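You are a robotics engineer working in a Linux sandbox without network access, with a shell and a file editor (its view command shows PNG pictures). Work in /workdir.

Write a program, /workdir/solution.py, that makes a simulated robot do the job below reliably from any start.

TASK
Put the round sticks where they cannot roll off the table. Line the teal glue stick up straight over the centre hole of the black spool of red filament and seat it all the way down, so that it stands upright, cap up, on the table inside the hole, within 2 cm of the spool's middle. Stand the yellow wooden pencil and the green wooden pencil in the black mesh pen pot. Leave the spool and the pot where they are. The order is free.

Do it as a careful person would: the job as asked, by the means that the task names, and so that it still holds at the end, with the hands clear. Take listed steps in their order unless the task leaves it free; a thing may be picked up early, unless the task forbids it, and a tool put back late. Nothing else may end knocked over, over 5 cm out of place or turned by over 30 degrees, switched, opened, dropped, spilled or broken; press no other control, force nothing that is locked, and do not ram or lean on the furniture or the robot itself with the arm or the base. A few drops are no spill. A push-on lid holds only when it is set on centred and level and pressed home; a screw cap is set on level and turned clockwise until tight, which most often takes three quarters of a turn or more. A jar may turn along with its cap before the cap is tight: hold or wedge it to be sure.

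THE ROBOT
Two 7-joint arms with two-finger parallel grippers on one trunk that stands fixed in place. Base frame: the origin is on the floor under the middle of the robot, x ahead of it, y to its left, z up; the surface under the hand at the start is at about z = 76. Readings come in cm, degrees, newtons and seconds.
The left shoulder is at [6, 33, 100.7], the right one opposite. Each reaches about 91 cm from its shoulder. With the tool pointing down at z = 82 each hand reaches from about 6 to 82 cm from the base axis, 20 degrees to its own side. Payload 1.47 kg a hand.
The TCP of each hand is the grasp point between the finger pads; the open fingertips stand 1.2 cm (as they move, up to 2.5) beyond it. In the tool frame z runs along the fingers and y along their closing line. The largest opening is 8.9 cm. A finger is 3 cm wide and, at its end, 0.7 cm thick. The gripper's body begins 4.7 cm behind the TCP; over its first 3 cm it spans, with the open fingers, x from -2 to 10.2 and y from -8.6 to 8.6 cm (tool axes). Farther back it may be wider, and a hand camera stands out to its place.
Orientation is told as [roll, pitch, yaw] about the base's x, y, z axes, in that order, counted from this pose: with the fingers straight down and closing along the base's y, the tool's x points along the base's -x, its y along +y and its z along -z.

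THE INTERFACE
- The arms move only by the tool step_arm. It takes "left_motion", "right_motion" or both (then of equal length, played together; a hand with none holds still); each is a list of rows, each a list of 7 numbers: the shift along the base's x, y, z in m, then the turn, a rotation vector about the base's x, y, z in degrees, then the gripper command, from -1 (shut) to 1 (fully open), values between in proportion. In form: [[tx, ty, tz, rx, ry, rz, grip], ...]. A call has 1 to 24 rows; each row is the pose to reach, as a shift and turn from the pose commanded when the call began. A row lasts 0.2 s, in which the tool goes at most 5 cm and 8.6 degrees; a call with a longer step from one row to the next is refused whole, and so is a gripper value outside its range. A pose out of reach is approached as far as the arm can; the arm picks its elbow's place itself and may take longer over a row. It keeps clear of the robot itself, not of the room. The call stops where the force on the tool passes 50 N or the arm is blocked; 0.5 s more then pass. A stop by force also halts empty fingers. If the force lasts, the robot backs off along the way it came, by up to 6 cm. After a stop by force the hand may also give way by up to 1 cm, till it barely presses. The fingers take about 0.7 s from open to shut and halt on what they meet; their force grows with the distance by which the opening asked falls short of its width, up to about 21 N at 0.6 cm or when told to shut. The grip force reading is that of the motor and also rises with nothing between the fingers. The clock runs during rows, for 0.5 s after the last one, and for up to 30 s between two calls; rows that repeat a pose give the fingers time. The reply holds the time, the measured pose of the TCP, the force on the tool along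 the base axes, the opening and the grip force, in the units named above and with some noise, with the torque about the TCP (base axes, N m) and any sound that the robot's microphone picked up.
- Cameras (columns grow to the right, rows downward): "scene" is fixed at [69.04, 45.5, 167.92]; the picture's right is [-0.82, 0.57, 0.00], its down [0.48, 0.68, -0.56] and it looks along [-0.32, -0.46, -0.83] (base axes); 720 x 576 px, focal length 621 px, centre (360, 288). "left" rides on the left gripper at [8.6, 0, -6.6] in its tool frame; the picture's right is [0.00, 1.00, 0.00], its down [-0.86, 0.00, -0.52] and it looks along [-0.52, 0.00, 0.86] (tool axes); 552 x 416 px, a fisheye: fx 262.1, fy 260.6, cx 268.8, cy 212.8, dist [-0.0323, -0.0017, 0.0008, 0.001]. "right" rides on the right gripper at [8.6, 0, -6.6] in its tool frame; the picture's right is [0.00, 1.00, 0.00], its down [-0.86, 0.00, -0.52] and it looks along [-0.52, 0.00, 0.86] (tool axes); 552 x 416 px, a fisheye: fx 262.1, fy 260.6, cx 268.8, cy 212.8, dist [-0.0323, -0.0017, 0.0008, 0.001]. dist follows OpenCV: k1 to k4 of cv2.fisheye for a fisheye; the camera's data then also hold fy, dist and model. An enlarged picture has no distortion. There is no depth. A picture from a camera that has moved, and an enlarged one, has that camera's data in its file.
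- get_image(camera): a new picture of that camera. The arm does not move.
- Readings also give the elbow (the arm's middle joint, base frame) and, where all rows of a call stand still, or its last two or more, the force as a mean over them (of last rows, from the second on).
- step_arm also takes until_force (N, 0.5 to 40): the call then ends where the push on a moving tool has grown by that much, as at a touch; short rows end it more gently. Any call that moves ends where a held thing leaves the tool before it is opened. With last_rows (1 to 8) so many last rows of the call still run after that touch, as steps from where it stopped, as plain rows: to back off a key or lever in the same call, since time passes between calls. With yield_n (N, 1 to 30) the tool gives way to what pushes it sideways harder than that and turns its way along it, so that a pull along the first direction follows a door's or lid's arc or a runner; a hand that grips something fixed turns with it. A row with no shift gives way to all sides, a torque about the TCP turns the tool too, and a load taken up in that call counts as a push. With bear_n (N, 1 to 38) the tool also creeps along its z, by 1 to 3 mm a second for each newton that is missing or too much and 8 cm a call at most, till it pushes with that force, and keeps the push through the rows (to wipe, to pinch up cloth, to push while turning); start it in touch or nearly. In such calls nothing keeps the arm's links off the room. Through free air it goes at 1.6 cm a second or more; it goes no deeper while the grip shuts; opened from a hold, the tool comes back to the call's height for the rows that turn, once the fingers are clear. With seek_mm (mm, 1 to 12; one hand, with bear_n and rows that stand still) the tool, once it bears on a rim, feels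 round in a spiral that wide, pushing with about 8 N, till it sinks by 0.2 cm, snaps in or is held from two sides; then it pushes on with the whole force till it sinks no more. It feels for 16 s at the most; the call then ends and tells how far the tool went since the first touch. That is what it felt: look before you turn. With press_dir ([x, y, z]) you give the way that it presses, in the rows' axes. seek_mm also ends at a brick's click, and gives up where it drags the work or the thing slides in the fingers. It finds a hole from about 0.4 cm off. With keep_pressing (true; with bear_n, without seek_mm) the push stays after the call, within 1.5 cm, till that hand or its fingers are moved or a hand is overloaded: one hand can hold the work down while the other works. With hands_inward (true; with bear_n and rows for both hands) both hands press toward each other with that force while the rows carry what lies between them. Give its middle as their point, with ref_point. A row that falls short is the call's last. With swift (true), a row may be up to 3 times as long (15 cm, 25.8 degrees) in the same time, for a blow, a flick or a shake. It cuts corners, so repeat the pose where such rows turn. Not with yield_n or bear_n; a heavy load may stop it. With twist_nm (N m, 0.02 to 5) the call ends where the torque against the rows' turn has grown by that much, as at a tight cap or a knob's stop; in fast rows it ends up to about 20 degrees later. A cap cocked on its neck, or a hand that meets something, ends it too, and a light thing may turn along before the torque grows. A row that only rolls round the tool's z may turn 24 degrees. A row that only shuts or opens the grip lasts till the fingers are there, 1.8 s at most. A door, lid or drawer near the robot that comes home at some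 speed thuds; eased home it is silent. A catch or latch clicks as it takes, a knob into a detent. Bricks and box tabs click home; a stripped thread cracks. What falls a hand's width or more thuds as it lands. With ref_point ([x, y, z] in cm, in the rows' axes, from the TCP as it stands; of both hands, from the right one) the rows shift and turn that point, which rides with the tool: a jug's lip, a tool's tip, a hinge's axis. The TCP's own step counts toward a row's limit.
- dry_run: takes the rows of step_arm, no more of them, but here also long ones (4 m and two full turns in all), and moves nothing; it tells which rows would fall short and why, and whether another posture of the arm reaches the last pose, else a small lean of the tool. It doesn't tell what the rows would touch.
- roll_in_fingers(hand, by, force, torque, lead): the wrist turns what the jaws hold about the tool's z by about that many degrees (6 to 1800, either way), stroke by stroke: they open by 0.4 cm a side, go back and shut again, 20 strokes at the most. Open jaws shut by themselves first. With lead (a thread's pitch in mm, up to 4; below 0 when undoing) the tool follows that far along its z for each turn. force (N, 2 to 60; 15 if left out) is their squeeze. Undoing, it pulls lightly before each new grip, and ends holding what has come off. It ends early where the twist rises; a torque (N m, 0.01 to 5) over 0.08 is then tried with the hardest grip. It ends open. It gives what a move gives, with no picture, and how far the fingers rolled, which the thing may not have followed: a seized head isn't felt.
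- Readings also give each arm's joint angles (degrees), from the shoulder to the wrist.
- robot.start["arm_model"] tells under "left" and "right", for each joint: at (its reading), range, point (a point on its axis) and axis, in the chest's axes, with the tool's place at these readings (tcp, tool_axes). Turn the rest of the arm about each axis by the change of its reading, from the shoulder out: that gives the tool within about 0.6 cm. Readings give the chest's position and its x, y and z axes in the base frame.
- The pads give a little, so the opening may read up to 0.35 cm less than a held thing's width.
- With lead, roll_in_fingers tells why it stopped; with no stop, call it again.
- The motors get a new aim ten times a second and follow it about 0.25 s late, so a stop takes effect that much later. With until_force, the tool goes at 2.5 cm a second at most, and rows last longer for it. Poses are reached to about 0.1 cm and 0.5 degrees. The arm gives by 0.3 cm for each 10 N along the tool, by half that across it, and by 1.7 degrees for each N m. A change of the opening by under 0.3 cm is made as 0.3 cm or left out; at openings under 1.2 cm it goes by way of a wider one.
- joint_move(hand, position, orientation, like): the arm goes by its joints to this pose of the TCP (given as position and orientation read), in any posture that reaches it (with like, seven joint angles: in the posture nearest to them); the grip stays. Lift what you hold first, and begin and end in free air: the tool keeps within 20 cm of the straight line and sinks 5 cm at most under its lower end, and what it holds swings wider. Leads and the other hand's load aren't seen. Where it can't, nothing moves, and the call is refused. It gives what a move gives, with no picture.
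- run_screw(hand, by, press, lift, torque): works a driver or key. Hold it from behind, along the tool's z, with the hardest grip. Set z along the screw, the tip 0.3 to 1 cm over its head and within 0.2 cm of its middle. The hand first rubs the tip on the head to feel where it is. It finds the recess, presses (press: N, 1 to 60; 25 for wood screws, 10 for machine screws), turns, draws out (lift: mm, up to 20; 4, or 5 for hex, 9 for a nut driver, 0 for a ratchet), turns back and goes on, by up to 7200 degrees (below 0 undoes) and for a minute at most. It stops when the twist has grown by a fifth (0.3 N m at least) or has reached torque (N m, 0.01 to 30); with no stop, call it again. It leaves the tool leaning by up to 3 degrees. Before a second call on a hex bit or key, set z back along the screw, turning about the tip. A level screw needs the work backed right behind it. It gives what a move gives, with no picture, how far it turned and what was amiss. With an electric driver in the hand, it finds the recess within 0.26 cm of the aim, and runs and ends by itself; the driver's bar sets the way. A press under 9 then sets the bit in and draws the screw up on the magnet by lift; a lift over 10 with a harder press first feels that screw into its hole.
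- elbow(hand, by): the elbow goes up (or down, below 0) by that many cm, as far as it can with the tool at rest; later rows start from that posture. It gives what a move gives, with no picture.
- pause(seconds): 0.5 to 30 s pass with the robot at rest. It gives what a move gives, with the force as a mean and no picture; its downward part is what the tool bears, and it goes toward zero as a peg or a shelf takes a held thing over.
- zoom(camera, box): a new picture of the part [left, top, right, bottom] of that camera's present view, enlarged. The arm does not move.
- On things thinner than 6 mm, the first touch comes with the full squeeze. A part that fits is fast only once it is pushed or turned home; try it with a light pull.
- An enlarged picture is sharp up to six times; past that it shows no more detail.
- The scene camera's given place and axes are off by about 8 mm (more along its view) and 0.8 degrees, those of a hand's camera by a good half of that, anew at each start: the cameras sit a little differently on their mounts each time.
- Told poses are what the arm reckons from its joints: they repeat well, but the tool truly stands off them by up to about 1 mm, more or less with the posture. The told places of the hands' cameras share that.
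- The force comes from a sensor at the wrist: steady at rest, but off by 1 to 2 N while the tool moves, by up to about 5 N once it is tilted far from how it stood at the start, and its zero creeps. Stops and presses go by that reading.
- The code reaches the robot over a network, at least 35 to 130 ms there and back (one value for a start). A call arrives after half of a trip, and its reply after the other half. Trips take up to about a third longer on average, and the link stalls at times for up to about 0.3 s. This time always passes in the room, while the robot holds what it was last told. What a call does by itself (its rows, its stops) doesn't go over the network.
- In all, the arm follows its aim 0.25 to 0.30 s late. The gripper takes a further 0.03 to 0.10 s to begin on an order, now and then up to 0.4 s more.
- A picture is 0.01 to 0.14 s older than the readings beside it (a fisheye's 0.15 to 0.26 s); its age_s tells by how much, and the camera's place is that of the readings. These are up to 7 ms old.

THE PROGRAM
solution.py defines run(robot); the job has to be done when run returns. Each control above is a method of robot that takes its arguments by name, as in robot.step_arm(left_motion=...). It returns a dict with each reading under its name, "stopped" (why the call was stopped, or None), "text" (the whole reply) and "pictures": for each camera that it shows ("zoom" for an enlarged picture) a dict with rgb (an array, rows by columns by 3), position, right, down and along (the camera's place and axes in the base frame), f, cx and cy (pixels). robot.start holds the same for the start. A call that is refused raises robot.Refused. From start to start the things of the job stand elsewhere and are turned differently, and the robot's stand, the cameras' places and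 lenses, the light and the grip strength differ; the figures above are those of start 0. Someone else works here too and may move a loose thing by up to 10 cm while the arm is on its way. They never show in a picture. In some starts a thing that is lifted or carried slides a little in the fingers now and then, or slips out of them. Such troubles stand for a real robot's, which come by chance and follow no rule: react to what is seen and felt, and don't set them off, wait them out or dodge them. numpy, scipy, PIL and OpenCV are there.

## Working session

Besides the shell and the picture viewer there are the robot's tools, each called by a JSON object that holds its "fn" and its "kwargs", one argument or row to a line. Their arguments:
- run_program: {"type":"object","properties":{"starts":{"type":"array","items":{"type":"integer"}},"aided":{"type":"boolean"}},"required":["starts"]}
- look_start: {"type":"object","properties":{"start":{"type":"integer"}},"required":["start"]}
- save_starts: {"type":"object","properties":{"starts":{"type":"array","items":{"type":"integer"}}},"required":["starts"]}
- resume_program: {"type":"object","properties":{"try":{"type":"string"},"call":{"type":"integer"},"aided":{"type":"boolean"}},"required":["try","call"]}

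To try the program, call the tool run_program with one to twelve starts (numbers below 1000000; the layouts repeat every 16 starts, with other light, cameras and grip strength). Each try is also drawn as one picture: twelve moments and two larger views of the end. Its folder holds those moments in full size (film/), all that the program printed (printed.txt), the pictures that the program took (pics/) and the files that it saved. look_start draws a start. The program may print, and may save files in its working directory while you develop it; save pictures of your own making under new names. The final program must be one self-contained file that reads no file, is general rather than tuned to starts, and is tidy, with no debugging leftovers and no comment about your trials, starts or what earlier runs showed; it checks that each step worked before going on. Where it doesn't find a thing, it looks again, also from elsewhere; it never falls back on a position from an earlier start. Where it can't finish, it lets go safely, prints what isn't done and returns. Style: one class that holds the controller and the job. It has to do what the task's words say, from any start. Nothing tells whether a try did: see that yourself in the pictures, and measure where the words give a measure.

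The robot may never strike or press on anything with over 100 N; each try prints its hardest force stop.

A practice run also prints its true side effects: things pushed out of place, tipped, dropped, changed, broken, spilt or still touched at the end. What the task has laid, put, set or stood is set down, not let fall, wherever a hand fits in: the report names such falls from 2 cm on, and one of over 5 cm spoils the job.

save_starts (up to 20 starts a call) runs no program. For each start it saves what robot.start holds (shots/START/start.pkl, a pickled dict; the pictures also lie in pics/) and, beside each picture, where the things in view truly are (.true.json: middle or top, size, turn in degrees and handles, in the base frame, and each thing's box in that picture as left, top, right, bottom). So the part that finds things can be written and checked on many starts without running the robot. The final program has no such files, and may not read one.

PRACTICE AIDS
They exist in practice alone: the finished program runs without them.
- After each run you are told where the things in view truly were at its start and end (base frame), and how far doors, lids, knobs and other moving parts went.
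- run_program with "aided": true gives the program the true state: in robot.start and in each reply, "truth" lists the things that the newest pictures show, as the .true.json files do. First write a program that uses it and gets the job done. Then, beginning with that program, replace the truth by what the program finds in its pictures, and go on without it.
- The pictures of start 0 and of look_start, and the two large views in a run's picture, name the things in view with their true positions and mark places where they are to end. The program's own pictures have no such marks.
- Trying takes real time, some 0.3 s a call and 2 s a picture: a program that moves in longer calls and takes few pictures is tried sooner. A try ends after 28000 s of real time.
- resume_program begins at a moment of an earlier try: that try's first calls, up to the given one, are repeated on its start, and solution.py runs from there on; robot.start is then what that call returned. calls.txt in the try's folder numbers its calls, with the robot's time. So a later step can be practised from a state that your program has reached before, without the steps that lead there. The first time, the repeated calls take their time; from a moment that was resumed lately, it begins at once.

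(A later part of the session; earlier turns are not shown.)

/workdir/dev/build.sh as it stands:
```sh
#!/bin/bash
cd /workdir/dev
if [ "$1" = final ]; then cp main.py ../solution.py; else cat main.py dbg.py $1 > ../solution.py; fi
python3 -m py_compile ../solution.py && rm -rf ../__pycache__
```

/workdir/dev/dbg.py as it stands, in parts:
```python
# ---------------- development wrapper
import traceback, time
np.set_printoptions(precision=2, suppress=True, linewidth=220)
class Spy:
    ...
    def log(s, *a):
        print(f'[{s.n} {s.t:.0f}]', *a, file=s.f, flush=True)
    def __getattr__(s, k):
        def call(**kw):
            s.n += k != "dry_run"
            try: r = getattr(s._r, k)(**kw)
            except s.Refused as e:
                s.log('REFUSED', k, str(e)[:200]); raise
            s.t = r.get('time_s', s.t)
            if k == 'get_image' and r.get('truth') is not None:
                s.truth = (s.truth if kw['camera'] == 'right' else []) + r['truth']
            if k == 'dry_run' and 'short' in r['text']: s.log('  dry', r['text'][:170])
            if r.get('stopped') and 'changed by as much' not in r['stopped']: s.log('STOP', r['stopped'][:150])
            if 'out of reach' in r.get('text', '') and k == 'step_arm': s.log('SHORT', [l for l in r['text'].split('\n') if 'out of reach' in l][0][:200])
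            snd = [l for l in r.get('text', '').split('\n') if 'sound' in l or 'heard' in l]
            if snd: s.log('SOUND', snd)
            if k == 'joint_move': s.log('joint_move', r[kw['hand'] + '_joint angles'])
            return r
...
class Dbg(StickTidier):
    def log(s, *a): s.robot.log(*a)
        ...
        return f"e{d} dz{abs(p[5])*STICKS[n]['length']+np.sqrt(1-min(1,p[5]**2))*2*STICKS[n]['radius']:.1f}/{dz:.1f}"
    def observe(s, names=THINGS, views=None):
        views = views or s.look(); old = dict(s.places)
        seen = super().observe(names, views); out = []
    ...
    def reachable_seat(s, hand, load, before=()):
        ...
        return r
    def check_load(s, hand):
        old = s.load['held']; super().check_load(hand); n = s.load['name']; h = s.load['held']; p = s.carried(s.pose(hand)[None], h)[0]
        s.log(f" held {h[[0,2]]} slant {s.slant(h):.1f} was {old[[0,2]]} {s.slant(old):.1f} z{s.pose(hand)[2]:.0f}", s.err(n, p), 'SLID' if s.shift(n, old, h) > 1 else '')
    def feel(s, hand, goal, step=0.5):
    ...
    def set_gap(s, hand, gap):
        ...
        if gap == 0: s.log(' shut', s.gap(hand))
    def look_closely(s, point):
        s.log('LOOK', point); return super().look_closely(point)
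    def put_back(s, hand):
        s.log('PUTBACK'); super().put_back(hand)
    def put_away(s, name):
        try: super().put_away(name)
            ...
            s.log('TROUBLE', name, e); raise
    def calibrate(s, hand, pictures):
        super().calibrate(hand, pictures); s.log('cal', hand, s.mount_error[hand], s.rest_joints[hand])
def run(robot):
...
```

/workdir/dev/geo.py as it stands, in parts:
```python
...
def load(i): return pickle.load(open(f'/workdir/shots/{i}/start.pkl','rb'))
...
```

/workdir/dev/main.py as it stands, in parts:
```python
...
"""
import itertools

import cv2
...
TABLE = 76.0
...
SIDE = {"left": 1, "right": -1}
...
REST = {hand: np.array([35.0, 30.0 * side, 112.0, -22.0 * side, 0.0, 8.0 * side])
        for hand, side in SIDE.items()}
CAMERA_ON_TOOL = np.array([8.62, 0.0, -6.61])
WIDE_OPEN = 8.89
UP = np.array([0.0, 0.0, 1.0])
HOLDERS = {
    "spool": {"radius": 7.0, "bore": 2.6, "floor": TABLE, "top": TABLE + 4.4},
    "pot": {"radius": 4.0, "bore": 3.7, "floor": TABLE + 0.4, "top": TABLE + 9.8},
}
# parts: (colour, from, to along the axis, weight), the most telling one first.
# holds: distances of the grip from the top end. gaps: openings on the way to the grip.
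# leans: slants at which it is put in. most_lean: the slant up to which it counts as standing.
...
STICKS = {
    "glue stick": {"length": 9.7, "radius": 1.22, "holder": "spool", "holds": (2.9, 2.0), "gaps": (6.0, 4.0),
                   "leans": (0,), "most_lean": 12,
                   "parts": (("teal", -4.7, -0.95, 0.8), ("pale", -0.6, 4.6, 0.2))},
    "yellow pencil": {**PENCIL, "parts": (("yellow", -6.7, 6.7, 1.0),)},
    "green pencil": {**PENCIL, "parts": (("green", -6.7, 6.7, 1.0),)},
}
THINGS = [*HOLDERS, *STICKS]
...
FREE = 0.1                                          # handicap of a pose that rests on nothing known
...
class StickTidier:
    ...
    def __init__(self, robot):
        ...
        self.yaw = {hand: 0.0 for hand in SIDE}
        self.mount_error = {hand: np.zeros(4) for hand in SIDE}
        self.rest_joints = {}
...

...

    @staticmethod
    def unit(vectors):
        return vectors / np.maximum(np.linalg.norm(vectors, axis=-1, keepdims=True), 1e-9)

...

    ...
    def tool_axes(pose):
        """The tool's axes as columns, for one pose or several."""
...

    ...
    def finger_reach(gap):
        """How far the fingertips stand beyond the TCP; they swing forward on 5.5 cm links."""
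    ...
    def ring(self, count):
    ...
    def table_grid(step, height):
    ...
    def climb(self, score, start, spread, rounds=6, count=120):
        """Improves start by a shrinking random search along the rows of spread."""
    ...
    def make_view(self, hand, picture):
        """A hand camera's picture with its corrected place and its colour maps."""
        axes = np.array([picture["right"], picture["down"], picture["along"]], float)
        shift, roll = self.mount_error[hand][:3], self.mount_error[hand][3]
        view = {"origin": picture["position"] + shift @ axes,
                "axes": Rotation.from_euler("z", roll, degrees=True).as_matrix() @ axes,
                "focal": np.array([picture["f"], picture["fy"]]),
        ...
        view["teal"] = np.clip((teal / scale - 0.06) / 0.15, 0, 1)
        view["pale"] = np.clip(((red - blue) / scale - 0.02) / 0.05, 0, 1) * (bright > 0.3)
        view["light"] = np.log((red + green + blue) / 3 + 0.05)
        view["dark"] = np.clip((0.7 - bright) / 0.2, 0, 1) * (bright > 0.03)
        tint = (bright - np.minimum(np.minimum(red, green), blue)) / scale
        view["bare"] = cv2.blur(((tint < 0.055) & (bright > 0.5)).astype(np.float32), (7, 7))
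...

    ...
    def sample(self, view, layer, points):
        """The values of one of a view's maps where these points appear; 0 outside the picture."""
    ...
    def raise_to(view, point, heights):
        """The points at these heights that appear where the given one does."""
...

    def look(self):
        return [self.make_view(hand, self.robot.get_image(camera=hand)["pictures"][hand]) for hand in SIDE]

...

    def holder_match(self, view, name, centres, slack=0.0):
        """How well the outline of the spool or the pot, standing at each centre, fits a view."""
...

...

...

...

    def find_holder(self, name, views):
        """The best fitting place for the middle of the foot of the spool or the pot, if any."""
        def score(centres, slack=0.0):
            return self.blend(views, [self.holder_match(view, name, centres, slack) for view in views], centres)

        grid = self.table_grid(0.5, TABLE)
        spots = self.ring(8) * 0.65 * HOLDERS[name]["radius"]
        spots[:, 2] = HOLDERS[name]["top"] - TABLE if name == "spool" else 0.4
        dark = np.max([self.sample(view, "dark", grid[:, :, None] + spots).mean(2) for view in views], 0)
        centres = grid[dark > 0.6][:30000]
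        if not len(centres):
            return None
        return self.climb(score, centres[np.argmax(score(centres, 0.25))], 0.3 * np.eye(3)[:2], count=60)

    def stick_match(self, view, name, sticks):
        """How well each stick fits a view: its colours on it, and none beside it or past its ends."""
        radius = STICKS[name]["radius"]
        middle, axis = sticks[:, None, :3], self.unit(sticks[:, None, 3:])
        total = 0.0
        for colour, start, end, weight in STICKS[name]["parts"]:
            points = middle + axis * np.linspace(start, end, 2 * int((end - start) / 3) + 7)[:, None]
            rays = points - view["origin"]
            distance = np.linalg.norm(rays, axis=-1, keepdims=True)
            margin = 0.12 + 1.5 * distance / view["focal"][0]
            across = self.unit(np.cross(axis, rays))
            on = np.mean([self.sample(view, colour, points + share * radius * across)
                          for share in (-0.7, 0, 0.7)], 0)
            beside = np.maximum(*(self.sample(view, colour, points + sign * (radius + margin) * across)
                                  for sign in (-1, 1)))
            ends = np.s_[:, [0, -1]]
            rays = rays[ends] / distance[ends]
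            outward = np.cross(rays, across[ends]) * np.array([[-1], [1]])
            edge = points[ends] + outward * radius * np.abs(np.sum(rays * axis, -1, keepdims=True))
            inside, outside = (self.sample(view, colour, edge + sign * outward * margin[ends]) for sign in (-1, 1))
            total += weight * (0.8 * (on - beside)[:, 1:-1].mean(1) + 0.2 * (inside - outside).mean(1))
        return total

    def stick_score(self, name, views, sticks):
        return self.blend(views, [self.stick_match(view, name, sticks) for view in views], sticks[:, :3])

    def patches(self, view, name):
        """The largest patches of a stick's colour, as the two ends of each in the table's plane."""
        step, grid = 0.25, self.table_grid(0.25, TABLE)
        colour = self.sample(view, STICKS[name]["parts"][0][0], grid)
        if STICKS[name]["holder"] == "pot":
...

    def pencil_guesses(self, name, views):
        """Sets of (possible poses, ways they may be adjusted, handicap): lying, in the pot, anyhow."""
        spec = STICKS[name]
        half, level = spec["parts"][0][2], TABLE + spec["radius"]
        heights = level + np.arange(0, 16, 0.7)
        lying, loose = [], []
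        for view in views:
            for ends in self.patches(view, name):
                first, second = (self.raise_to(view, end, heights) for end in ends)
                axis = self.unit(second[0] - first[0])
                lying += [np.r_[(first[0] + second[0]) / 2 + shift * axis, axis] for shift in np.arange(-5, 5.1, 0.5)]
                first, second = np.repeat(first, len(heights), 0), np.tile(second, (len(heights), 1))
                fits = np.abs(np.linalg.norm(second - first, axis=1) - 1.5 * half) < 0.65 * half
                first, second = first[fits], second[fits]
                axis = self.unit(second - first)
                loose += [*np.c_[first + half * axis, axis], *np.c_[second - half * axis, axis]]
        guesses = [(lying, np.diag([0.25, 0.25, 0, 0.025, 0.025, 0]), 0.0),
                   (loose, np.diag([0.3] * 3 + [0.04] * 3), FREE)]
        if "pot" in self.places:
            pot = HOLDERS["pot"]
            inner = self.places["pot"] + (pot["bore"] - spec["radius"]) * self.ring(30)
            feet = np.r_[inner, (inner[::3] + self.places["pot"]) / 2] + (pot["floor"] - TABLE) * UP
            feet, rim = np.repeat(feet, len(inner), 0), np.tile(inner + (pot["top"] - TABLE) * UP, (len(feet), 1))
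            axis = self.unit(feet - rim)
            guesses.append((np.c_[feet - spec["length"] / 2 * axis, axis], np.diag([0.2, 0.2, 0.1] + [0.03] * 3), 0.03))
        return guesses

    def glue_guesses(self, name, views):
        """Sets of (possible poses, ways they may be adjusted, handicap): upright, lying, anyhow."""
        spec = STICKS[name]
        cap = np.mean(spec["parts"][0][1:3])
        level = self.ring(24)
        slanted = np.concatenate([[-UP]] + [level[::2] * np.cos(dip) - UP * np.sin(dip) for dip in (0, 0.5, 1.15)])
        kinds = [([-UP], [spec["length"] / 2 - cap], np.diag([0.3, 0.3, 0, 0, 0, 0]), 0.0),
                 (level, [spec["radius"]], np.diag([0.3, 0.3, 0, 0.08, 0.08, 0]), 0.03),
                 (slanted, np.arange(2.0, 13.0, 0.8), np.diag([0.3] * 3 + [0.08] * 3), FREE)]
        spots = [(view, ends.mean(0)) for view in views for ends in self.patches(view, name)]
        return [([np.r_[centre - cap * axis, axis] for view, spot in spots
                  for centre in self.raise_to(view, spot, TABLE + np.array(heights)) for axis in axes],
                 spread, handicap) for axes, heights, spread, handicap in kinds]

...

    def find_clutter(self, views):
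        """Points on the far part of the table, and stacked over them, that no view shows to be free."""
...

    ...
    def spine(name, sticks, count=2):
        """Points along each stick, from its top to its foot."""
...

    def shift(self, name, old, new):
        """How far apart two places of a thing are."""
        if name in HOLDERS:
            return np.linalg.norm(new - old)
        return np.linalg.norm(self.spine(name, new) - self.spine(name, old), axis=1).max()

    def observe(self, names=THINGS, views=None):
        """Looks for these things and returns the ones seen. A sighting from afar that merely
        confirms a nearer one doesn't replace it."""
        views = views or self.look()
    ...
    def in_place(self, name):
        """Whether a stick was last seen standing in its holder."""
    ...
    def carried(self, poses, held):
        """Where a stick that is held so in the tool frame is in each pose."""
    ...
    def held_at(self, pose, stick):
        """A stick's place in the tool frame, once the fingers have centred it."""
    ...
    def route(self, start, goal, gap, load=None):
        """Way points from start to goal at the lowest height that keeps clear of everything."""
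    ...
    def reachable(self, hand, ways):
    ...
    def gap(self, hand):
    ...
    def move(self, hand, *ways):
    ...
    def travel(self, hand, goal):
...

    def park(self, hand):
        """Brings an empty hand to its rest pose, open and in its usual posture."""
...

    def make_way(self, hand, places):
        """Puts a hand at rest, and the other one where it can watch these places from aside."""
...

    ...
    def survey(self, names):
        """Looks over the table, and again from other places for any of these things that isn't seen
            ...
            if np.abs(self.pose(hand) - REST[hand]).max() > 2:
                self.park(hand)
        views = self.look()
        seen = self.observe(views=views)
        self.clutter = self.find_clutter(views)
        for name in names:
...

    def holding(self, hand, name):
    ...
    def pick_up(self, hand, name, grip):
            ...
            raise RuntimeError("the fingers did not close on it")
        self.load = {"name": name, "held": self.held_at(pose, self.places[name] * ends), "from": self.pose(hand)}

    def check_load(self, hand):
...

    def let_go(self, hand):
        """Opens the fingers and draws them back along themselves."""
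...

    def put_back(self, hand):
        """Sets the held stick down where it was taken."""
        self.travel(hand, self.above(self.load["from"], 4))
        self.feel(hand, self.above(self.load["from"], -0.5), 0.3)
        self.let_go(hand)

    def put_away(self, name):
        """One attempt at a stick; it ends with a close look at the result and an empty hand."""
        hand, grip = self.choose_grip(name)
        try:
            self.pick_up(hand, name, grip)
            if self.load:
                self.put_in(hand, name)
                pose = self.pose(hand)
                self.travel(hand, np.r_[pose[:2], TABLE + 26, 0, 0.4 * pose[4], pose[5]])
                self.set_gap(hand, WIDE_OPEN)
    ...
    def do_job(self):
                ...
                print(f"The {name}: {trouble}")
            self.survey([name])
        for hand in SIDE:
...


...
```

View /tmp/m.png

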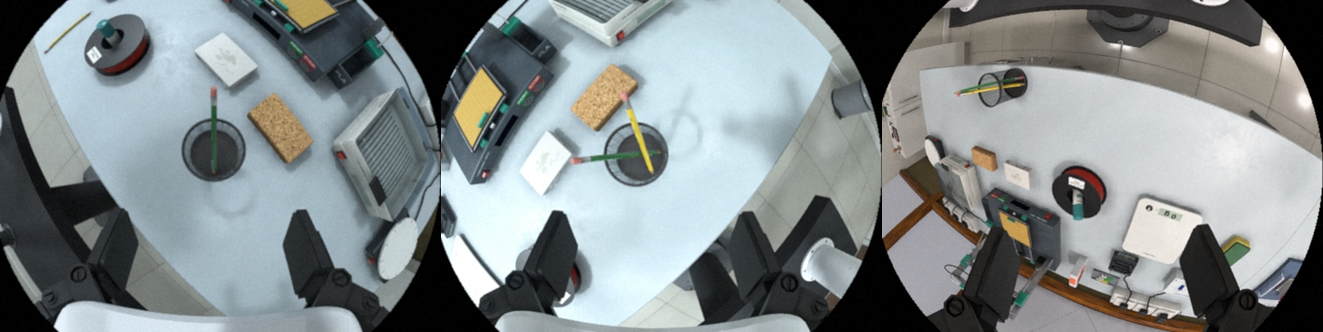

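```bash
cd /workdir/dev; cp main.py main_v1.py; python3 - <<'EOF'
s=open('main.py').read()
def sub(a,b,new):
    global s
    i=s.index(a); j=s.index(b,i+1); s=s[:i]+new+s[j:]
def rep(a,b):
    global s
    assert s.count(a)==1,(a,s.count(a)); s=s.replace(a,b)

rep('np.zeros(4) for hand in SIDE}','np.zeros(6) for hand in SIDE}')
rep('''        shift, roll = self.mount_error[hand][:3], self.mount_error[hand][3]
''','''        shift, turn = np.split(self.mount_error[hand], 2)
''')
rep('Rotation.from_euler("z", roll, degrees=True).as_matrix() @ axes','Rotation.from_rotvec(turn, degrees=True).as_matrix() @ axes')
rep('''        view["pale"] = np.clip(((red - blue) / scale - 0.02) / 0.05, 0, 1) * (bright > 0.3)
        view["light"] = np.log((red + green + blue) / 3 + 0.05)
''','''        view["light"] = np.log((red + green + blue) / 3 + 0.05)
        view["edge"] = np.clip(np.hypot(*np.gradient(view["light"])) / 0.04 - 0.25, 0, 1)
''')
rep('''# parts: (colour, from, to along the axis, weight), the most telling one first.
''','''# paint: colour, from and to along the axis. plain: from and to of a part that shows by its edges only.
''')
rep('''"parts": (("teal", -4.7, -0.95, 0.8), ("pale", -0.6, 4.6, 0.2))},''','''"paint": ("teal", -4.7, -0.95), "plain": (0.0, 4.4)},''')
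rep('"parts": (("yellow", -6.7, 6.7, 1.0),)}','"paint": ("yellow", -6.7, 6.7)}')
rep('"parts": (("green", -6.7, 6.7, 1.0),)}','"paint": ("green", -6.7, 6.7)}')
rep('STICKS[name]["parts"][0][0]','STICKS[name]["paint"][0]')

sub('    def look(self):','    def holder_match','''    def picture(self, hand):
        return self.robot.get_image(camera=hand)["pictures"][hand]

    def look(self):
        return [self.make_view(hand, self.picture(hand)) for hand in SIDE]

    def sample_remounted(self, view, layer, points, errors):
        """What sample would give if the camera were shifted and turned by each of these errors."""
        local = (points - view["origin"]) @ view["axes"].T - errors[:, None, :3]
        turns = Rotation.from_rotvec(errors[:, 3:], degrees=True).as_matrix()
        return self.sample({**view, "origin": 0.0, "axes": np.eye(3)}, layer, local @ turns.transpose(0, 2, 1))

    def fit_mount(self, hand, pictures, pose):
        """How a camera sits on its mount. Its open fingers must appear where they are, and the pictures,
        taken from one spot with the hand turned differently, must agree on the table."""
        views = [self.make_view(hand, picture) for picture in pictures]
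        for view in views:
            detail = cv2.GaussianBlur(view["light"], (0, 0), 1.0) - cv2.GaussianBlur(view["light"], (0, 0), 4.0)
            view["detail"] = np.tanh(detail / 0.1)
        grey = np.max([picture["rgb"].mean(2) for picture in pictures], 0).astype(np.float32)
        views[-1]["grey"] = cv2.GaussianBlur(np.sqrt(np.minimum(grey, 200) / 200), (0, 0), 0.7)

        inner, tip = WIDE_OPEN / 2, self.finger_reach(WIDE_OPEN)
        edges = [([1.5, inner + 0.7, -0.5], [1.5, inner + 0.7, tip - 0.1], [0, 1, 0]),
                 ([1.5, inner + 0.65, tip], [1.5, inner + 0.2, tip], [0, 0, 1]),
                 ([1.2, inner, tip], [-1.2, inner, tip], [0, -1, 0]),
                 ([-1.5, inner, tip - 0.4], [-1.5, inner, -1.8], [0, -1, 0])]
        pairs = np.array([point + side * np.array(outward) for start, end, outward in edges
                          for point in np.linspace(start, end, 6) for side in (0.07, -0.07)])
        pairs = pose[:3] + np.r_[pairs, pairs * [1, -1, 1]] @ self.tool_axes(pose).T
        table = self.table_grid(0.7, TABLE + 1)[20:].reshape(-1, 3)
        table = table[np.argsort(-np.abs(self.sample(views[0], "detail", table)))[:2000]]

        def fingers(errors):
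            grey = self.sample_remounted(views[-1], "grey", pairs, errors)
            return 10 * np.mean((grey[:, ::2] - grey[:, 1::2]) * (grey[:, 1::2] < 0.75), 1)

        def agreement(errors):
            details = [self.sample_remounted(view, "detail", table, errors) for view in views]
            return 10 * sum(np.mean(one * other, 1) for one, other in itertools.combinations(details, 2))

        steps = np.arange(-1.2, 1.21, 0.12)
        grid = np.array(list(itertools.product(steps, steps, 1.4 * steps, [0], [0], [0])))
        shifts = np.diag([0.08, 0.08, 0.15, 0, 0, 0])[:3]
        fingertips = (pairs.mean(0) - views[-1]["origin"]) @ views[-1]["axes"].T
        turns = np.c_[np.cross(np.radians(np.eye(3)), fingertips), np.eye(3)]
        error = self.climb(fingers, grid[np.argmax(fingers(grid))], shifts)
        error = self.climb(agreement, error, 0.7 * turns, count=200)
        return self.climb(fingers, error, shifts, count=200)

    # ------------------------------------------------------------------ finding things

    def refine(self, score, views, guesses, spread, settle=np.asarray):
        """Takes the best of the guesses and improves it, trusting the nearer camera more."""
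        start = guesses[np.argmax(score(settle(guesses), None))]
        weights = [1 / np.linalg.norm(start[:3] - view["origin"]) for view in views]
        return settle(self.climb(lambda trials: score(settle(trials), weights), start, spread)[None])

''')

sub('    def find_holder','    def patches','''    def find_holder(self, name, views):
        """The best fitting place for the middle of the foot of the spool or the pot, if any."""
        grid = self.table_grid(0.5, TABLE).reshape(-1, 3)
        for other in HOLDERS.keys() & self.places.keys():
            apart = np.linalg.norm(grid - self.places[other], axis=1)
            grid = grid[apart < 14 if other == name else apart > 10]
        spots = self.ring(8) * 0.65 * HOLDERS[name]["radius"]
        spots[:, 2] = HOLDERS[name]["top"] - TABLE if name == "spool" else 0.4
        dark = np.max([self.sample(view, "dark", grid[:, None] + spots).mean(1) for view in views], 0)
        if not np.any(dark > 0.6):
            return None

        def score(centres, weights):
            slack = 0.25 if weights is None else 0.0
            return np.average([self.holder_match(view, name, centres, slack) for view in views], 0, weights)

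        return self.refine(score, views, grid[dark > 0.6], 0.3 * np.eye(3)[:2])[0]

    def stick_match(self, view, name, sticks):
        """How well each stick fits a view: its colour on it, and none beside it or past its ends."""
        spec = STICKS[name]
        radius, (colour, start, end) = spec["radius"], spec["paint"]
        middle, axis = sticks[:, None, :3], sticks[:, None, 3:]
        points = middle + axis * np.linspace(start, end, 2 * int((end - start) / 3) + 7)[:, None]
        rays = points - view["origin"]
        distance = np.linalg.norm(rays, axis=-1, keepdims=True)
        margin = 0.12 + 1.5 * distance / view["focal"][0]
        across = self.unit(np.cross(axis, rays))
        on = np.mean([self.sample(view, colour, points + share * radius * across) for share in (-0.7, 0, 0.7)], 0)
        beside = np.maximum(*(self.sample(view, colour, points + sign * (radius + margin) * across)
                              for sign in (-1, 1)))
        ends = np.s_[:, [0, -1]]
        rays = rays[ends] / distance[ends]
        outward = np.cross(rays, across[ends]) * np.array([[-1], [1]])
        edge = points[ends] + outward * radius * np.abs(np.sum(rays * axis, -1, keepdims=True))
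        inside, outside = (self.sample(view, colour, edge + sign * outward * margin[ends]) for sign in (-1, 1))
        match = 0.8 * (on - beside)[:, 1:-1].mean(1) + 0.2 * (inside - outside).mean(1)
        if "plain" in spec:
            points = middle + axis * np.linspace(*spec["plain"], 6)[:, None]
            outline = np.concatenate([points + sign * radius * across[:, -1:] for sign in (-1, 1)], 1)
            match *= 0.7 + 0.3 * self.sample(view, "edge", outline).mean(1)
        return match

    def plausibility(self, name, sticks):
        """A bonus for poses near the last known one, and a penalty for those inside something solid."""
        spec, points = STICKS[name], self.spine(name, sticks, 9)
        bonus = -np.maximum(TABLE - 0.3 - points[..., 2].min(1), 0)
        for other in HOLDERS.keys() & self.places.keys():
            holder = HOLDERS[other]
            off_centre = np.linalg.norm((points - self.places[other])[..., :2], axis=-1)
            hollow = (off_centre < holder["bore"] - spec["radius"] + 0.8) & (np.abs(sticks[:, 5:]) > 0.7)
            bonus -= 0.3 * np.any((points[..., 2] < holder["top"] - 0.5) & (off_centre < holder["radius"] - 0.5)
                                  & ~hollow, 1)
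        if name in self.places:
            bonus += 0.08 * np.exp(-(self.shift(name, self.places[name], sticks) / 2) ** 2)
        return bonus

''')

sub('    def pencil_guesses','    def find_clutter','''    def pencil_guesses(self, name, views):
        """Sets of (possible poses, ways they may be adjusted, handicap): lying, and anyhow."""
        spec = STICKS[name]
        half, heights = spec["paint"][2], TABLE + spec["radius"] + np.arange(0, 16, 0.7)
        lying, loose = [], []
        for view in views:
            for ends in self.patches(view, name):
                first, second = (self.raise_to(view, end, heights) for end in ends)
                axis = self.unit(second[0] - first[0])
                lying += [np.r_[(first[0] + second[0]) / 2 + shift * axis, axis] for shift in np.arange(-5, 5.1, 0.5)]
                first, second = np.repeat(first, len(heights), 0), np.tile(second, (len(heights), 1))
                fits = np.abs(np.linalg.norm(second - first, axis=1) - 1.5 * half) < 0.65 * half
                first, second = first[fits], second[fits]
                axis = self.unit(second - first)
                loose += [*np.c_[first + half * axis, axis], *np.c_[second - half * axis, axis]]
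        return [(lying, [0.25, 0.25, 0, 0.025, 0.025, 0], 0.0), (loose, [0.3] * 3 + [0.04] * 3, FREE)]

    def glue_guesses(self, name, views):
        """Sets of (possible poses, ways they may be adjusted, handicap): upright, lying, and anyhow."""
        spec = STICKS[name]
        cap = np.mean(spec["paint"][1:])
        level = self.ring(24)
        slanted = np.concatenate([[-UP]] + [level[::2] * np.cos(dip) - UP * np.sin(dip) for dip in (0, 0.5, 1.15)])
        kinds = [([-UP], [spec["length"] / 2 - cap], [0.3, 0.3, 0, 0, 0, 0], 0.0),
                 (level, [spec["radius"]], [0.3, 0.3, 0, 0.08, 0.08, 0], 0.02),
                 (slanted, np.arange(2.0, 13.0, 0.8), [0.3] * 3 + [0.08] * 3, FREE)]
        spots = [(view, ends.mean(0)) for view in views for ends in self.patches(view, name)]
        return [([np.r_[centre - cap * axis, axis] for view, spot in spots
                  for centre in self.raise_to(view, spot, TABLE + np.array(heights)) for axis in axes],
                 spread, handicap) for axes, heights, spread, handicap in kinds]

    def straightened(self, sticks):
        return np.c_[sticks[:, :3], self.unit(sticks[:, 3:])]

    def leaning(self, name, sticks):
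        """The nearest poses in which sticks stand on their holder's floor and lean on its rim."""
        spec = STICKS[name]
        holder, centre = HOLDERS[spec["holder"]], self.places[spec["holder"]]
        inner, ends = holder["bore"] - spec["radius"], []
        for height, least in ((holder["floor"], 0.5 * inner), (holder["top"], inner - 0.3)):
            offsets = (sticks[:, :3] + sticks[:, 3:] * (height - sticks[:, 2:3]) / sticks[:, 5:] - centre) * [1, 1, 0]
            radii = np.clip(np.linalg.norm(offsets, axis=1, keepdims=True), least, inner + 0.2)
            ends.append(centre + self.unit(offsets) * radii + (height - TABLE) * UP)
        axes = self.unit(ends[0] - ends[1])
        rise = spec["radius"] * np.linalg.norm(axes[:, :2], axis=1, keepdims=True) * UP
        return np.c_[ends[0] + rise - axes * spec["length"] / 2, axes]

    def leaning_guesses(self, name):
        spec = STICKS[name]
        holder, centre = HOLDERS[spec["holder"]], self.places[spec["holder"]]
        circle = centre + (holder["bore"] - spec["radius"]) * self.ring(36)
        feet = np.repeat(circle + (holder["floor"] - TABLE) * UP, len(circle), 0)
        axes = self.unit(feet - np.tile(circle + (holder["top"] - TABLE) * UP, (len(circle), 1)))
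        return np.c_[feet - spec["length"] / 2 * axes, axes][axes[:, 2] > -0.96]

    def find_stick(self, name, views):
        """The best fitting pose of a stick, if any. A pose that rests on nothing known needs both views."""
        def score(sticks, weights):
            matches = [self.stick_match(view, name, sticks) for view in views]
            return np.average(matches, 0, weights) + self.plausibility(name, sticks)

        guess = self.pencil_guesses if "pencil" in name else self.glue_guesses
        kinds = [(*kind, self.straightened) for kind in guess(name, views)]
        if STICKS[name]["holder"] in self.places:
            kinds.append((self.leaning_guesses(name), [0.2, 0.2, 0, 0.03, 0.03, 0],
                          -0.08 if "pencil" in name and self.in_place(name) else 0.04,
                          lambda sticks: self.leaning(name, sticks)))
        best, best_merit = None, 0.0
        for sticks, spread, handicap, settle in kinds:
            if len(sticks):
                stick = self.refine(score, views, np.array(sticks[:30000]), np.diag(spread), settle)
                matches = [self.stick_match(view, name, stick)[0] for view in views]
                merit = (min if handicap == FREE else np.mean)(matches) + self.plausibility(name, stick)[0] - handicap
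                if merit > best_merit:
                    best, best_merit = stick[0], merit
        return best

''')
sub('    def shift(self','    def observe','''    def shift(self, name, old, new):
        """How far apart two places of a thing are; a pencil may point either way."""
        if name in HOLDERS:
            return np.linalg.norm(new - old)
        old, new = self.spine(name, old), self.spine(name, new)
        return np.min([np.linalg.norm(new - ends, axis=-1).max(-1)
                       for ends in ((old, old[::-1]) if "pencil" in name else (old,))], 0)

''')

sub('    def check_load','    def let_go','''    def measure_load(self, view, pose):
        """How the held stick sits in the fingers, from where its colour begins and ends in the hand's own
        view. It can only slide along itself and turn about the closing line; shadow counts neither way."""
        spec, held = STICKS[self.load["name"]], self.load["held"]
        colour, start, end = spec["paint"]
        axes = self.tool_axes(pose)
        camera = (view["origin"] - pose[:3]) @ axes * [1, 0, 1]
        step, angles = 0.25, np.arange(0, 78, 0.25)
        rays = np.c_[-np.sin(np.radians(angles)), 0 * angles, np.cos(np.radians(angles))]
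        points = pose[:3] + (camera + np.multiply.outer([9, 13, 22], rays)) @ axes.T
        painted, dark = (self.sample(view, layer, points).max(0) for layer in (colour, "dark"))
        evidence = step * np.cumsum(2 * painted - 1 + dark * (1 - painted))

        slide, turn = (part.reshape(-1, 1) for part in np.meshgrid(np.arange(-3, 3.01, 0.1), np.arange(-70, 70.1, 1)))
        pivot = held[:3] + held[3:] * ((1.6 * UP - held[:3]) @ held[3:])
        turns = Rotation.from_euler("y", turn, degrees=True)
        middle, axis = pivot + turns.apply(held[:3] - pivot + slide * held[3:]), turns.apply(held[3:])
        corners = np.array([middle + along * axis + np.cross(axis, [0, side * spec["radius"], 0]) - camera
                            for along in (start, end) for side in (-1, 1)])
        seen_at = np.degrees(np.arctan2(-corners[..., 0], corners[..., 2]))
        scores = np.interp(seen_at.max(0), angles, evidence) - np.interp(seen_at.min(0), angles, evidence)
        best = np.argmax(scores - (1.5 * np.abs(slide) + 0.25 * np.abs(turn))[:, 0])
        return np.r_[middle[best], axis[best]]

    def check_load(self, hand):
        """Makes sure of the held stick, and sees where the other things are now."""
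        name, views = self.load["name"], self.look()
        if not self.holding(hand, name):
            raise RuntimeError("it slipped out of the fingers")
        self.load["held"] = self.measure_load(views[list(SIDE).index(hand)], self.pose(hand))
        return self.observe([other for other in THINGS if other != name], views)

    def put_in(self, hand, name):
        """Carries the held stick over its holder, lowers it until its foot touches the floor and lets go."""
        holder = STICKS[name]["holder"]
        self.move(hand, self.above(self.pose(hand), 7))
        self.check_load(hand)
        for turn in range(7):
            seat = self.reachable_seat(hand, self.load)
            if seat is None:
                raise RuntimeError(f"the hand has no room or reach at the {holder}")
            aimed, centre = self.carried(seat["pose"][None], self.load["held"])[0], self.places[holder]
            self.travel(hand, seat["over"])
            self.check_load(hand)
            stick = self.carried(seat["pose"][None], self.load["held"])[0]
            if self.shift(name, aimed, stick) + self.shift(holder, centre, self.places[holder]) > 0.5 + 0.2 * turn:
                continue
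            down = np.r_[stick[3:], 0, 0, 0]
            touched = self.feel(hand, seat["pose"] - 1.5 * down) or self.feel(hand, seat["pose"] + 1.8 * down, 0.3)
            self.observe([holder])
            if (touched and self.pose(hand)[2] < seat["pose"][2] + 1.8 and self.holding(hand, name)
                    and self.shift(holder, centre, self.places[holder]) < 2):
                self.places[name], self.ranges[name] = stick, np.inf
                return self.let_go(hand)
            self.failed_poses.append(seat["pose"])
            self.move(hand, seat["over"])
            self.check_load(hand)
        raise RuntimeError(f"it would not go into the {holder}")

''')
sub('    def put_back','    def put_away','''    def put_back(self, hand):
        """Sets the held stick down where it was taken, or else straight below."""
        over = self.above(self.load["from"], 4)
        try:
            if not self.reachable(hand, self.route(self.pose(hand), over, self.gap(hand), self.load)):
                self.rise(hand, TABLE + 34)
                self.swing(hand, np.r_[over[:2], TABLE + 26, over[3:]], self.load["joints"])
            self.travel(hand, over)
        except RuntimeError as trouble:
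            print(f"Putting the {self.load['name']} back: {trouble}")
        if self.holding(hand, self.load["name"]):
            self.feel(hand, self.above(self.pose(hand), TABLE - self.pose(hand)[2]), 0.4)
            self.let_go(hand)

''')
rep('''        self.load = {"name": name, "held": self.held_at(pose, self.places[name] * ends), "from": self.pose(hand)}''',
'''        self.load = {"name": name, "held": self.held_at(pose, self.places[name] * ends),
                     "from": self.pose(hand), "joints": self.joints(hand)}''')
rep('''    @staticmethod
    def above(''','''    def joints(self, hand):
        return self.state[f"{hand}_joint angles"]

    @staticmethod
    def above(''')
sub('    def park','    def make_way','''    def rise(self, hand, height):
        """Goes straight up to a height, or as far toward it as the arm can."""
        if self.pose(hand)[2] < height:
            with contextlib.suppress(RuntimeError):
                self.move(hand, self.above(self.pose(hand), height - self.pose(hand)[2]))

    def swing(self, hand, goal, joints):
        """Goes by the joints to a pose high over the table, into the posture nearest to these angles."""
        try:
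            self.state = self.robot.joint_move(hand=hand, position=goal[:3].tolist(),
                                               orientation=goal[3:].tolist(), like=joints)
        except self.robot.Refused as refusal:
            raise RuntimeError(refusal) from refusal
        self.yaw[hand] = goal[5]

    def park(self, hand):
        """Brings an empty hand to its rest pose, open and in its usual posture."""
        self.rise(hand, TABLE + 24)
        self.set_gap(hand, WIDE_OPEN)
        with contextlib.suppress(RuntimeError):
            self.travel(hand, REST[hand])
        usual = self.rest_joints.setdefault(hand, self.joints(hand))
        if np.abs(np.subtract(self.joints(hand), usual)).max() > 45:
            self.rise(hand, TABLE + 32)
            with contextlib.suppress(RuntimeError):
                self.swing(hand, REST[hand], usual)

''')
rep('import itertools\n','import contextlib\nimport itertools\n')
rep('''    def look_closely(''','''    def calibrate(self, hand):
        """Turns a hand about its camera, takes a picture each time and fits the camera's mounting to them."""
        rest, side, pictures = REST[hand], SIDE[hand], []
        camera = rest[:3] + self.tool_axes(rest) @ CAMERA_ON_TOOL
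        for turn in ([10 * side, 10, 0], [-10 * side, 0, 60 * side], rest[3:]):
            pose = np.r_[0, 0, 0, turn]
            self.move(hand, np.r_[camera - self.tool_axes(pose) @ CAMERA_ON_TOOL, turn])
            self.state = self.robot.pause(seconds=0.5)
            pictures.append(self.picture(hand))
        self.mount_error[hand] = self.fit_mount(hand, pictures, self.pose(hand))

    def look_closely(''')
rep('''            self.park(hand)
            self.calibrate(hand, [self.robot.start["pictures"][hand],
                                  self.robot.get_image(camera=hand)["pictures"][hand]])
''','''            self.park(hand)
        for hand in SIDE:
            self.calibrate(hand)
''')
rep('self.survey([name])','self.survey([STICKS[name]["holder"], name])')
open('main.py','w').write(s)

d=open('dbg.py').read()
d=d.replace('''    def calibrate(s, hand, pictures):
        super().calibrate(hand, pictures); s.log('cal', hand, s.mount_error[hand], s.rest_joints[hand])''','''    def calibrate(s, hand):
        super().calibrate(hand); s.log('cal', hand, s.mount_error[hand])
    def picture(s, hand):
        p = super().picture(hand)
        s.robot.shots.append(dict(hand=hand, t=s.robot.t, truth=s.robot.last, pose=s.pose(hand), gap=s.gap(hand), load=s.load and dict(s.load), places=dict(s.places), ranges=dict(s.ranges), mount=s.mount_error[hand]))
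        return p''')
d=d.replace("old = s.load['held']; super().check_load(hand);","old = s.load['held']; r = super().check_load(hand);").replace("if s.shift(n, old, h) > 1 else '')","if s.shift(n, old, h) > 1 else ''); return r")
d=d.replace("s.t = 0\n","s.t = 0; s.shots = []; s.last = []\n").replace("+ r['truth']\n","+ r['truth']; s.last = r['truth']\n")
d=d.replace("print(f'[{s.n} {s.t:.0f}]'","print(f'[{len(s.shots)} {s.t:.0f}]'")
d=d.replace("import traceback, time","import traceback, time, pickle")+"    pickle.dump(spy.shots, open('shots.pkl', 'wb'))\n"
open('dbg.py','w').write(d)
EOF
sed -i 's/    for h in SIDE: c.calibrate(h,\[s\[.pictures.\]\[h\]\])/    for h in SIDE: c.mount_error[h]=c.fit_mount(h,[s["pictures"][h]]*2,c.pose(h))*[1,1,1,1,1,1]/' t_per.py; time python3 t_per.py 0 1 | cut -c1-200; ./build.sh
```

```text
 0 sp[ 0.11 -0.26](0.55,0.35) po[-0.29 -0.05](0.44,0.44) gl[ 0.28 -0.06 0.05]-1.00(0.87,0.88) ye[ 0.83 -0.35 -0.02]-0.4(0.84,0.08) gr[ 0.43 -0.15 -0.02]-0.9(0.31,0.51)  795
    glue stick left [39.88 13.14 83.9   0.    0.   29.62] 0.05 2.9 6.0 (array([56.61,  7.34, 83.9 ,  0.  , -0.  , 33.11]), np.float64(2.95))
    glue stick right [39.88 13.14 83.9   0.    0.   -6.29] 0.31 2.9 6.0 (array([56.61,  7.34, 83.9 ,  0.  , -0.  , -1.44]), np.float64(5.57))
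    yellow pencil left [44.12 29.1  78.47  0.    0.   -6.38] 1.2 3.8 3.0 (array([ 57.14, -23.39,  89.88,   0.  ,  75.  , 132.2 ]), np.float64(1.62))
    yellow pencil right [44.12 29.1  78.47  0.    0.   -6.38] 2.83 3.8 3.0 (array([  57.14,  -23.1 ,   89.88,    0.  ,   75.  , -129.18]), np.float64(1.76))
    green pencil left [ 51.2  -37.23  78.47   0.     0.   -42.85] 5.35 3.8 3.0 (array([ 57.14, -23.39,  89.88,   0.  ,  75.  , 132.2 ]), np.float64(1.8))
    green pencil right [ 51.2  -37.23  78.47   0.     0.   -42.85] 0.07 3.8 3.0 (array([  57.14,  -23.1 ,   89.88,    0.  ,   75.  , -129.18]), np.float64(1.58))
0.39656519889831543
 1 sp[ 1.19 -0.71](0.78,0.20) po[0.33 0.28](0.17,0.54) gl[ 0.75 -0.56 0.05]-1.00(0.96,0.59) ye[ 1.05 -0.39 1.18]-0.4(0.94,0.78) gr[ 0.04 0.8 -0.02]-1.3(-0.02,0.64)  494
    glue stick left [36.75 41.84 83.9   0.    0.   76.04] 0.47 2.9 6.0 (array([63.29, 14.59, 83.9 ,  0.  , -0.  , 82.19]), np.float64(4.08))
    glue stick right [36.75 41.84 83.9   0.    0.    7.66] 4.23 2.9 6.0 (array([63.29, 14.59, 83.9 ,  0.  , -0.  , -0.28]), np.float64(8.79))
    yellow pencil left [35.2  14.48 78.73  0.    0.   19.64] 0.08 3.8 3.0 (array([37.  , -7.26, 89.64,  0.  , 74.39, 88.43]), np.float64(1.99))
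    yellow pencil right [35.2  14.48 78.73  0.    0.   19.64] 0.03 3.8 3.0 (array([ 36.81,  -4.99,  89.64,   0.  ,  74.39, -79.1 ]), np.float64(2.39))
    green pencil left [ 40.06 -44.06  78.47   0.     0.   -19.32] 4.75 3.8 3.0 (array([37.03, -6.31, 89.88,  0.  , 75.  , 88.43]), np.float64(1.66))
    green pencil right [  49.12  -47.24   78.47    0.      0.   -199.32] 0.33 3.8 3.0 (array([  37.21,   -6.18,   89.88,    0.  ,   75.  , -199.1 ]), np.float64(1.37))
0.3724994659423828
real	0m9.712s
user	0m7.180s
sys	0m2.794s
```

{"fn": "run_program", "kwargs": {
  "starts": [1,2,5,6],
  "aided": true
}}

```text
start 1: the program ran to its end; ended at 237 s after 169 calls; force stops 0; side effects: none; picture: runs/007_start1/film.png
truly, at the start (base frame, cm): glue stick middle [36.0, 42.4, 80.8], turned -55.0 degrees; table near end top [50.0, 3.0, 76.0], turned -90.0 degrees; pencil middle [38.6, 16.1, 76.4], turned 20.0 degrees; pen pot middle [36.7, -6.4, 80.9], turned 36.0 degrees; pencil middle [44.3, -46.4, 76.4], turned -18.0 degrees; parts scale tare button middle [59.4, 33.5, 77.9], slid to -0.0 (shut 0.0, open 0.2); filament spool middle [62.1, 15.3, 78.2], turned -90.0 degrees; parts scale middle [68.0, 39.0, 76.9], turned -90.0 degrees
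truly, at the end (base frame, cm): glue stick middle [62.0, 15.3, 80.8], turned -50.0 degrees; table near end top [50.0, 3.0, 76.0], turned -90.0 degrees; pencil middle [36.9, -7.9, 83.5], turned 94.0 degrees; pen pot middle [36.7, -6.4, 80.9], turned 36.0 degrees; pencil middle [35.7, -8.2, 83.8], turned -78.0 degrees; parts scale tare button middle [59.4, 33.5, 77.9], slid to -0.0 (shut 0.0, open 0.2)
truly, parts that move: parts scale tare button slides from 0 (shut) to 2 (open) mm: -0 at the start, -0 to -0 on the way, -0 at the end; bed carriage slides from 0 (shut) to 130 (open) mm: 0 at the start, 0 to 0 on the way, 0 at the end; printer stop key slides from 0 (shut) to 2 (open) mm: -0 at the start, -0 to -0 on the way, -0 at the end; print head slides from -60 (shut) to 60 (open) mm: 0 at the start, 0 to 0 on the way, 0 at the end; printer gantry slides from 0 (shut) to 135 (open) mm: 0 at the start, 0 to 0 on the way, 0 at the end; printer switch turns from -12 (shut) to 12 (open) degrees: -12 at the start, -12 to -12 on the way, -12 at the end; front left charger contact slides from 0 (shut) to 3 (open) mm: -0 at the start, -0 to -0 on the way, -0 at the end; rear left charger contact slides from 0 (shut) to 3 (open) mm: -0 at the start, -0 to -0 on the way, -0 at the end
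The green pencil: it has moved

start 2: the program ran to its end; ended at 233 s after 174 calls; force stops 0; side effects: none; picture: runs/007_start2/film.png
truly, at the start (base frame, cm): glue stick middle [57.5, 51.2, 80.8], turned -62.0 degrees; table near end top [55.0, 3.0, 76.0], turned -90.0 degrees; pencil middle [43.1, -0.6, 76.4], turned -173.0 degrees; pen pot middle [45.0, 15.0, 80.9], turned -45.0 degrees; pencil middle [54.2, -35.4, 76.4], turned -70.0 degrees; filament spool middle [53.3, 34.9, 78.2], turned -90.0 degrees; parts scale tare button middle [64.4, 33.5, 77.9], slid to -0.0 (shut 0.0, open 0.2)
truly, at the end (base frame, cm): glue stick middle [53.5, 35.0, 80.8], turned -79.0 degrees; table near end top [55.0, 3.0, 76.0], turned -90.0 degrees; pencil middle [46.5, 15.6, 83.6], turned 37.0 degrees; pen pot middle [45.0, 15.0, 80.9], turned -45.0 degrees; pencil middle [45.9, 16.5, 83.5], turned -147.0 degrees; filament spool middle [53.3, 34.9, 78.2], turned -90.0 degrees
truly, parts that move: parts scale tare button slides from 0 (shut) to 2 (open) mm: -0 at the start, -0 to -0 on the way, -0 at the end; servo tester knob turns from -80 (shut) to 80 (open) degrees: -0 at the start, -0 to -0 on the way, -0 at the end; front left charger contact slides from 0 (shut) to 3 (open) mm: -0 at the start, -0 to -0 on the way, -0 at the end; rear left charger contact slides from 0 (shut) to 3 (open) mm: -0 at the start, -0 to -0 on the way, -0 at the end; servo tester switch turns from -12 (shut) to 12 (open) degrees: -12 at the start, -12 to -12 on the way, -12 at the end; servo horn turns from -88 (shut) to 88 (open) degrees: -0 at the start, -0 to -0 on the way, -0 at the end; front right charger contact slides from 0 (shut) to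 3 (open) mm: -0 at the start, -0 to -0 on the way, -0 at the end; rear right charger contact slides from 0 (shut) to 3 (open) mm: -0 at the start, -0 to -0 on the way, -0 at the end
The yellow pencil: it has moved

start 5: the program ran to its end; ended at 207 s after 149 calls; force stops 0; side effects: none; picture: runs/007_start5/film.png
truly, at the start (base frame, cm): glue stick middle [44.7, 2.2, 80.8], turned -171.0 degrees; table near end top [50.0, -2.0, 76.0], turned -90.0 degrees; pencil middle [36.8, 7.7, 76.4], turned -93.0 degrees; pen pot middle [52.0, -27.9, 80.9], turned 101.0 degrees; pencil middle [41.4, -35.3, 76.4], turned 60.0 degrees
truly, at the end (base frame, cm): glue stick middle [54.4, 5.5, 80.8], turned -163.0 degrees; table near end top [50.0, -2.0, 76.0], turned -90.0 degrees; pencil middle [53.7, -28.6, 83.7], turned -53.0 degrees; pen pot middle [52.0, -27.9, 80.9], turned 101.0 degrees; pencil middle [52.9, -29.1, 83.4], turned 130.0 degrees; parts scale tare button middle [59.4, 28.5, 77.9], slid to -0.0 (shut 0.0, open 0.2)
truly, parts that move: parts scale tare button slides from 0 (shut) to 2 (open) mm: -0 at the start, -0 to -0 on the way, -0 at the end; printer switch turns from -12 (shut) to 12 (open) degrees: -12 at the start, -12 to -12 on the way, -12 at the end; print key slides from 0 (shut) to 2 (open) mm: -0 at the start, -0 to -0 on the way, -0 at the end; printer stop key slides from 0 (shut) to 2 (open) mm: -0 at the start, -0 to -0 on the way, -0 at the end; bed carriage slides from 0 (shut) to 130 (open) mm: 0 at the start, 0 to 0 on the way, 0 at the end; print head slides from -60 (shut) to 60 (open) mm: 0 at the start, 0 to 0 on the way, 0 at the end; front left charger contact slides from 0 (shut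) to 3 (open) mm: -0 at the start, -0 to -0 on the way, -0 at the end; filament dryer switch turns from -12 (shut) to 12 (open) degrees: -12 at the start, -12 to -12 on the way, -12 at the end

start 6: the program ran to its end; ended at 183 s after 143 calls; force stops 0; side effects: none; picture: runs/007_start6/film.png
truly, at the start (base frame, cm): glue stick middle [46.4, 20.3, 80.8], turned -149.0 degrees; table near end top [60.0, -2.0, 76.0], turned -90.0 degrees; pencil middle [46.7, -7.4, 76.4], turned -76.0 degrees; pen pot middle [60.9, -20.4, 80.9], turned -46.0 degrees; pencil middle [70.1, -39.9, 76.4], turned 143.0 degrees; filament spool middle [64.6, 8.6, 78.2], turned -90.0 degrees
truly, at the end (base frame, cm): glue stick middle [64.9, 8.4, 80.8], turned -153.0 degrees; table near end top [60.0, -2.0, 76.0], turned -90.0 degrees; pencil middle [61.9, -19.4, 83.5], turned -137.0 degrees; pen pot middle [60.9, -20.4, 80.9], turned -46.0 degrees; pencil middle [62.6, -19.9, 83.7], turned 45.0 degrees
truly, parts that move: parts scale tare button slides from 0 (shut) to 2 (open) mm: -0 at the start, -0 to -0 on the way, -0 at the end; printer switch turns from -12 (shut) to 12 (open) degrees: -12 at the start, -12 to -12 on the way, -12 at the end; bed carriage slides from 0 (shut) to 130 (open) mm: 0 at the start, 0 to 0 on the way, 0 at the end; print key slides from 0 (shut) to 2 (open) mm: -0 at the start, -0 to -0 on the way, -0 at the end; printer stop key slides from 0 (shut) to 2 (open) mm: -0 at the start, -0 to -0 on the way, -0 at the end; print head slides from -60 (shut) to 60 (open) mm: 0 at the start, 0 to 0 on the way, 0 at the end; front left charger contact slides from 0 (shut) to 3 (open) mm: -0 at the start, -0 to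 -0 on the way, -0 at the end; printer gantry slides from 0 (shut) to 135 (open) mm: 0 at the start, 0 to 0 on the way, 0 at the end
```

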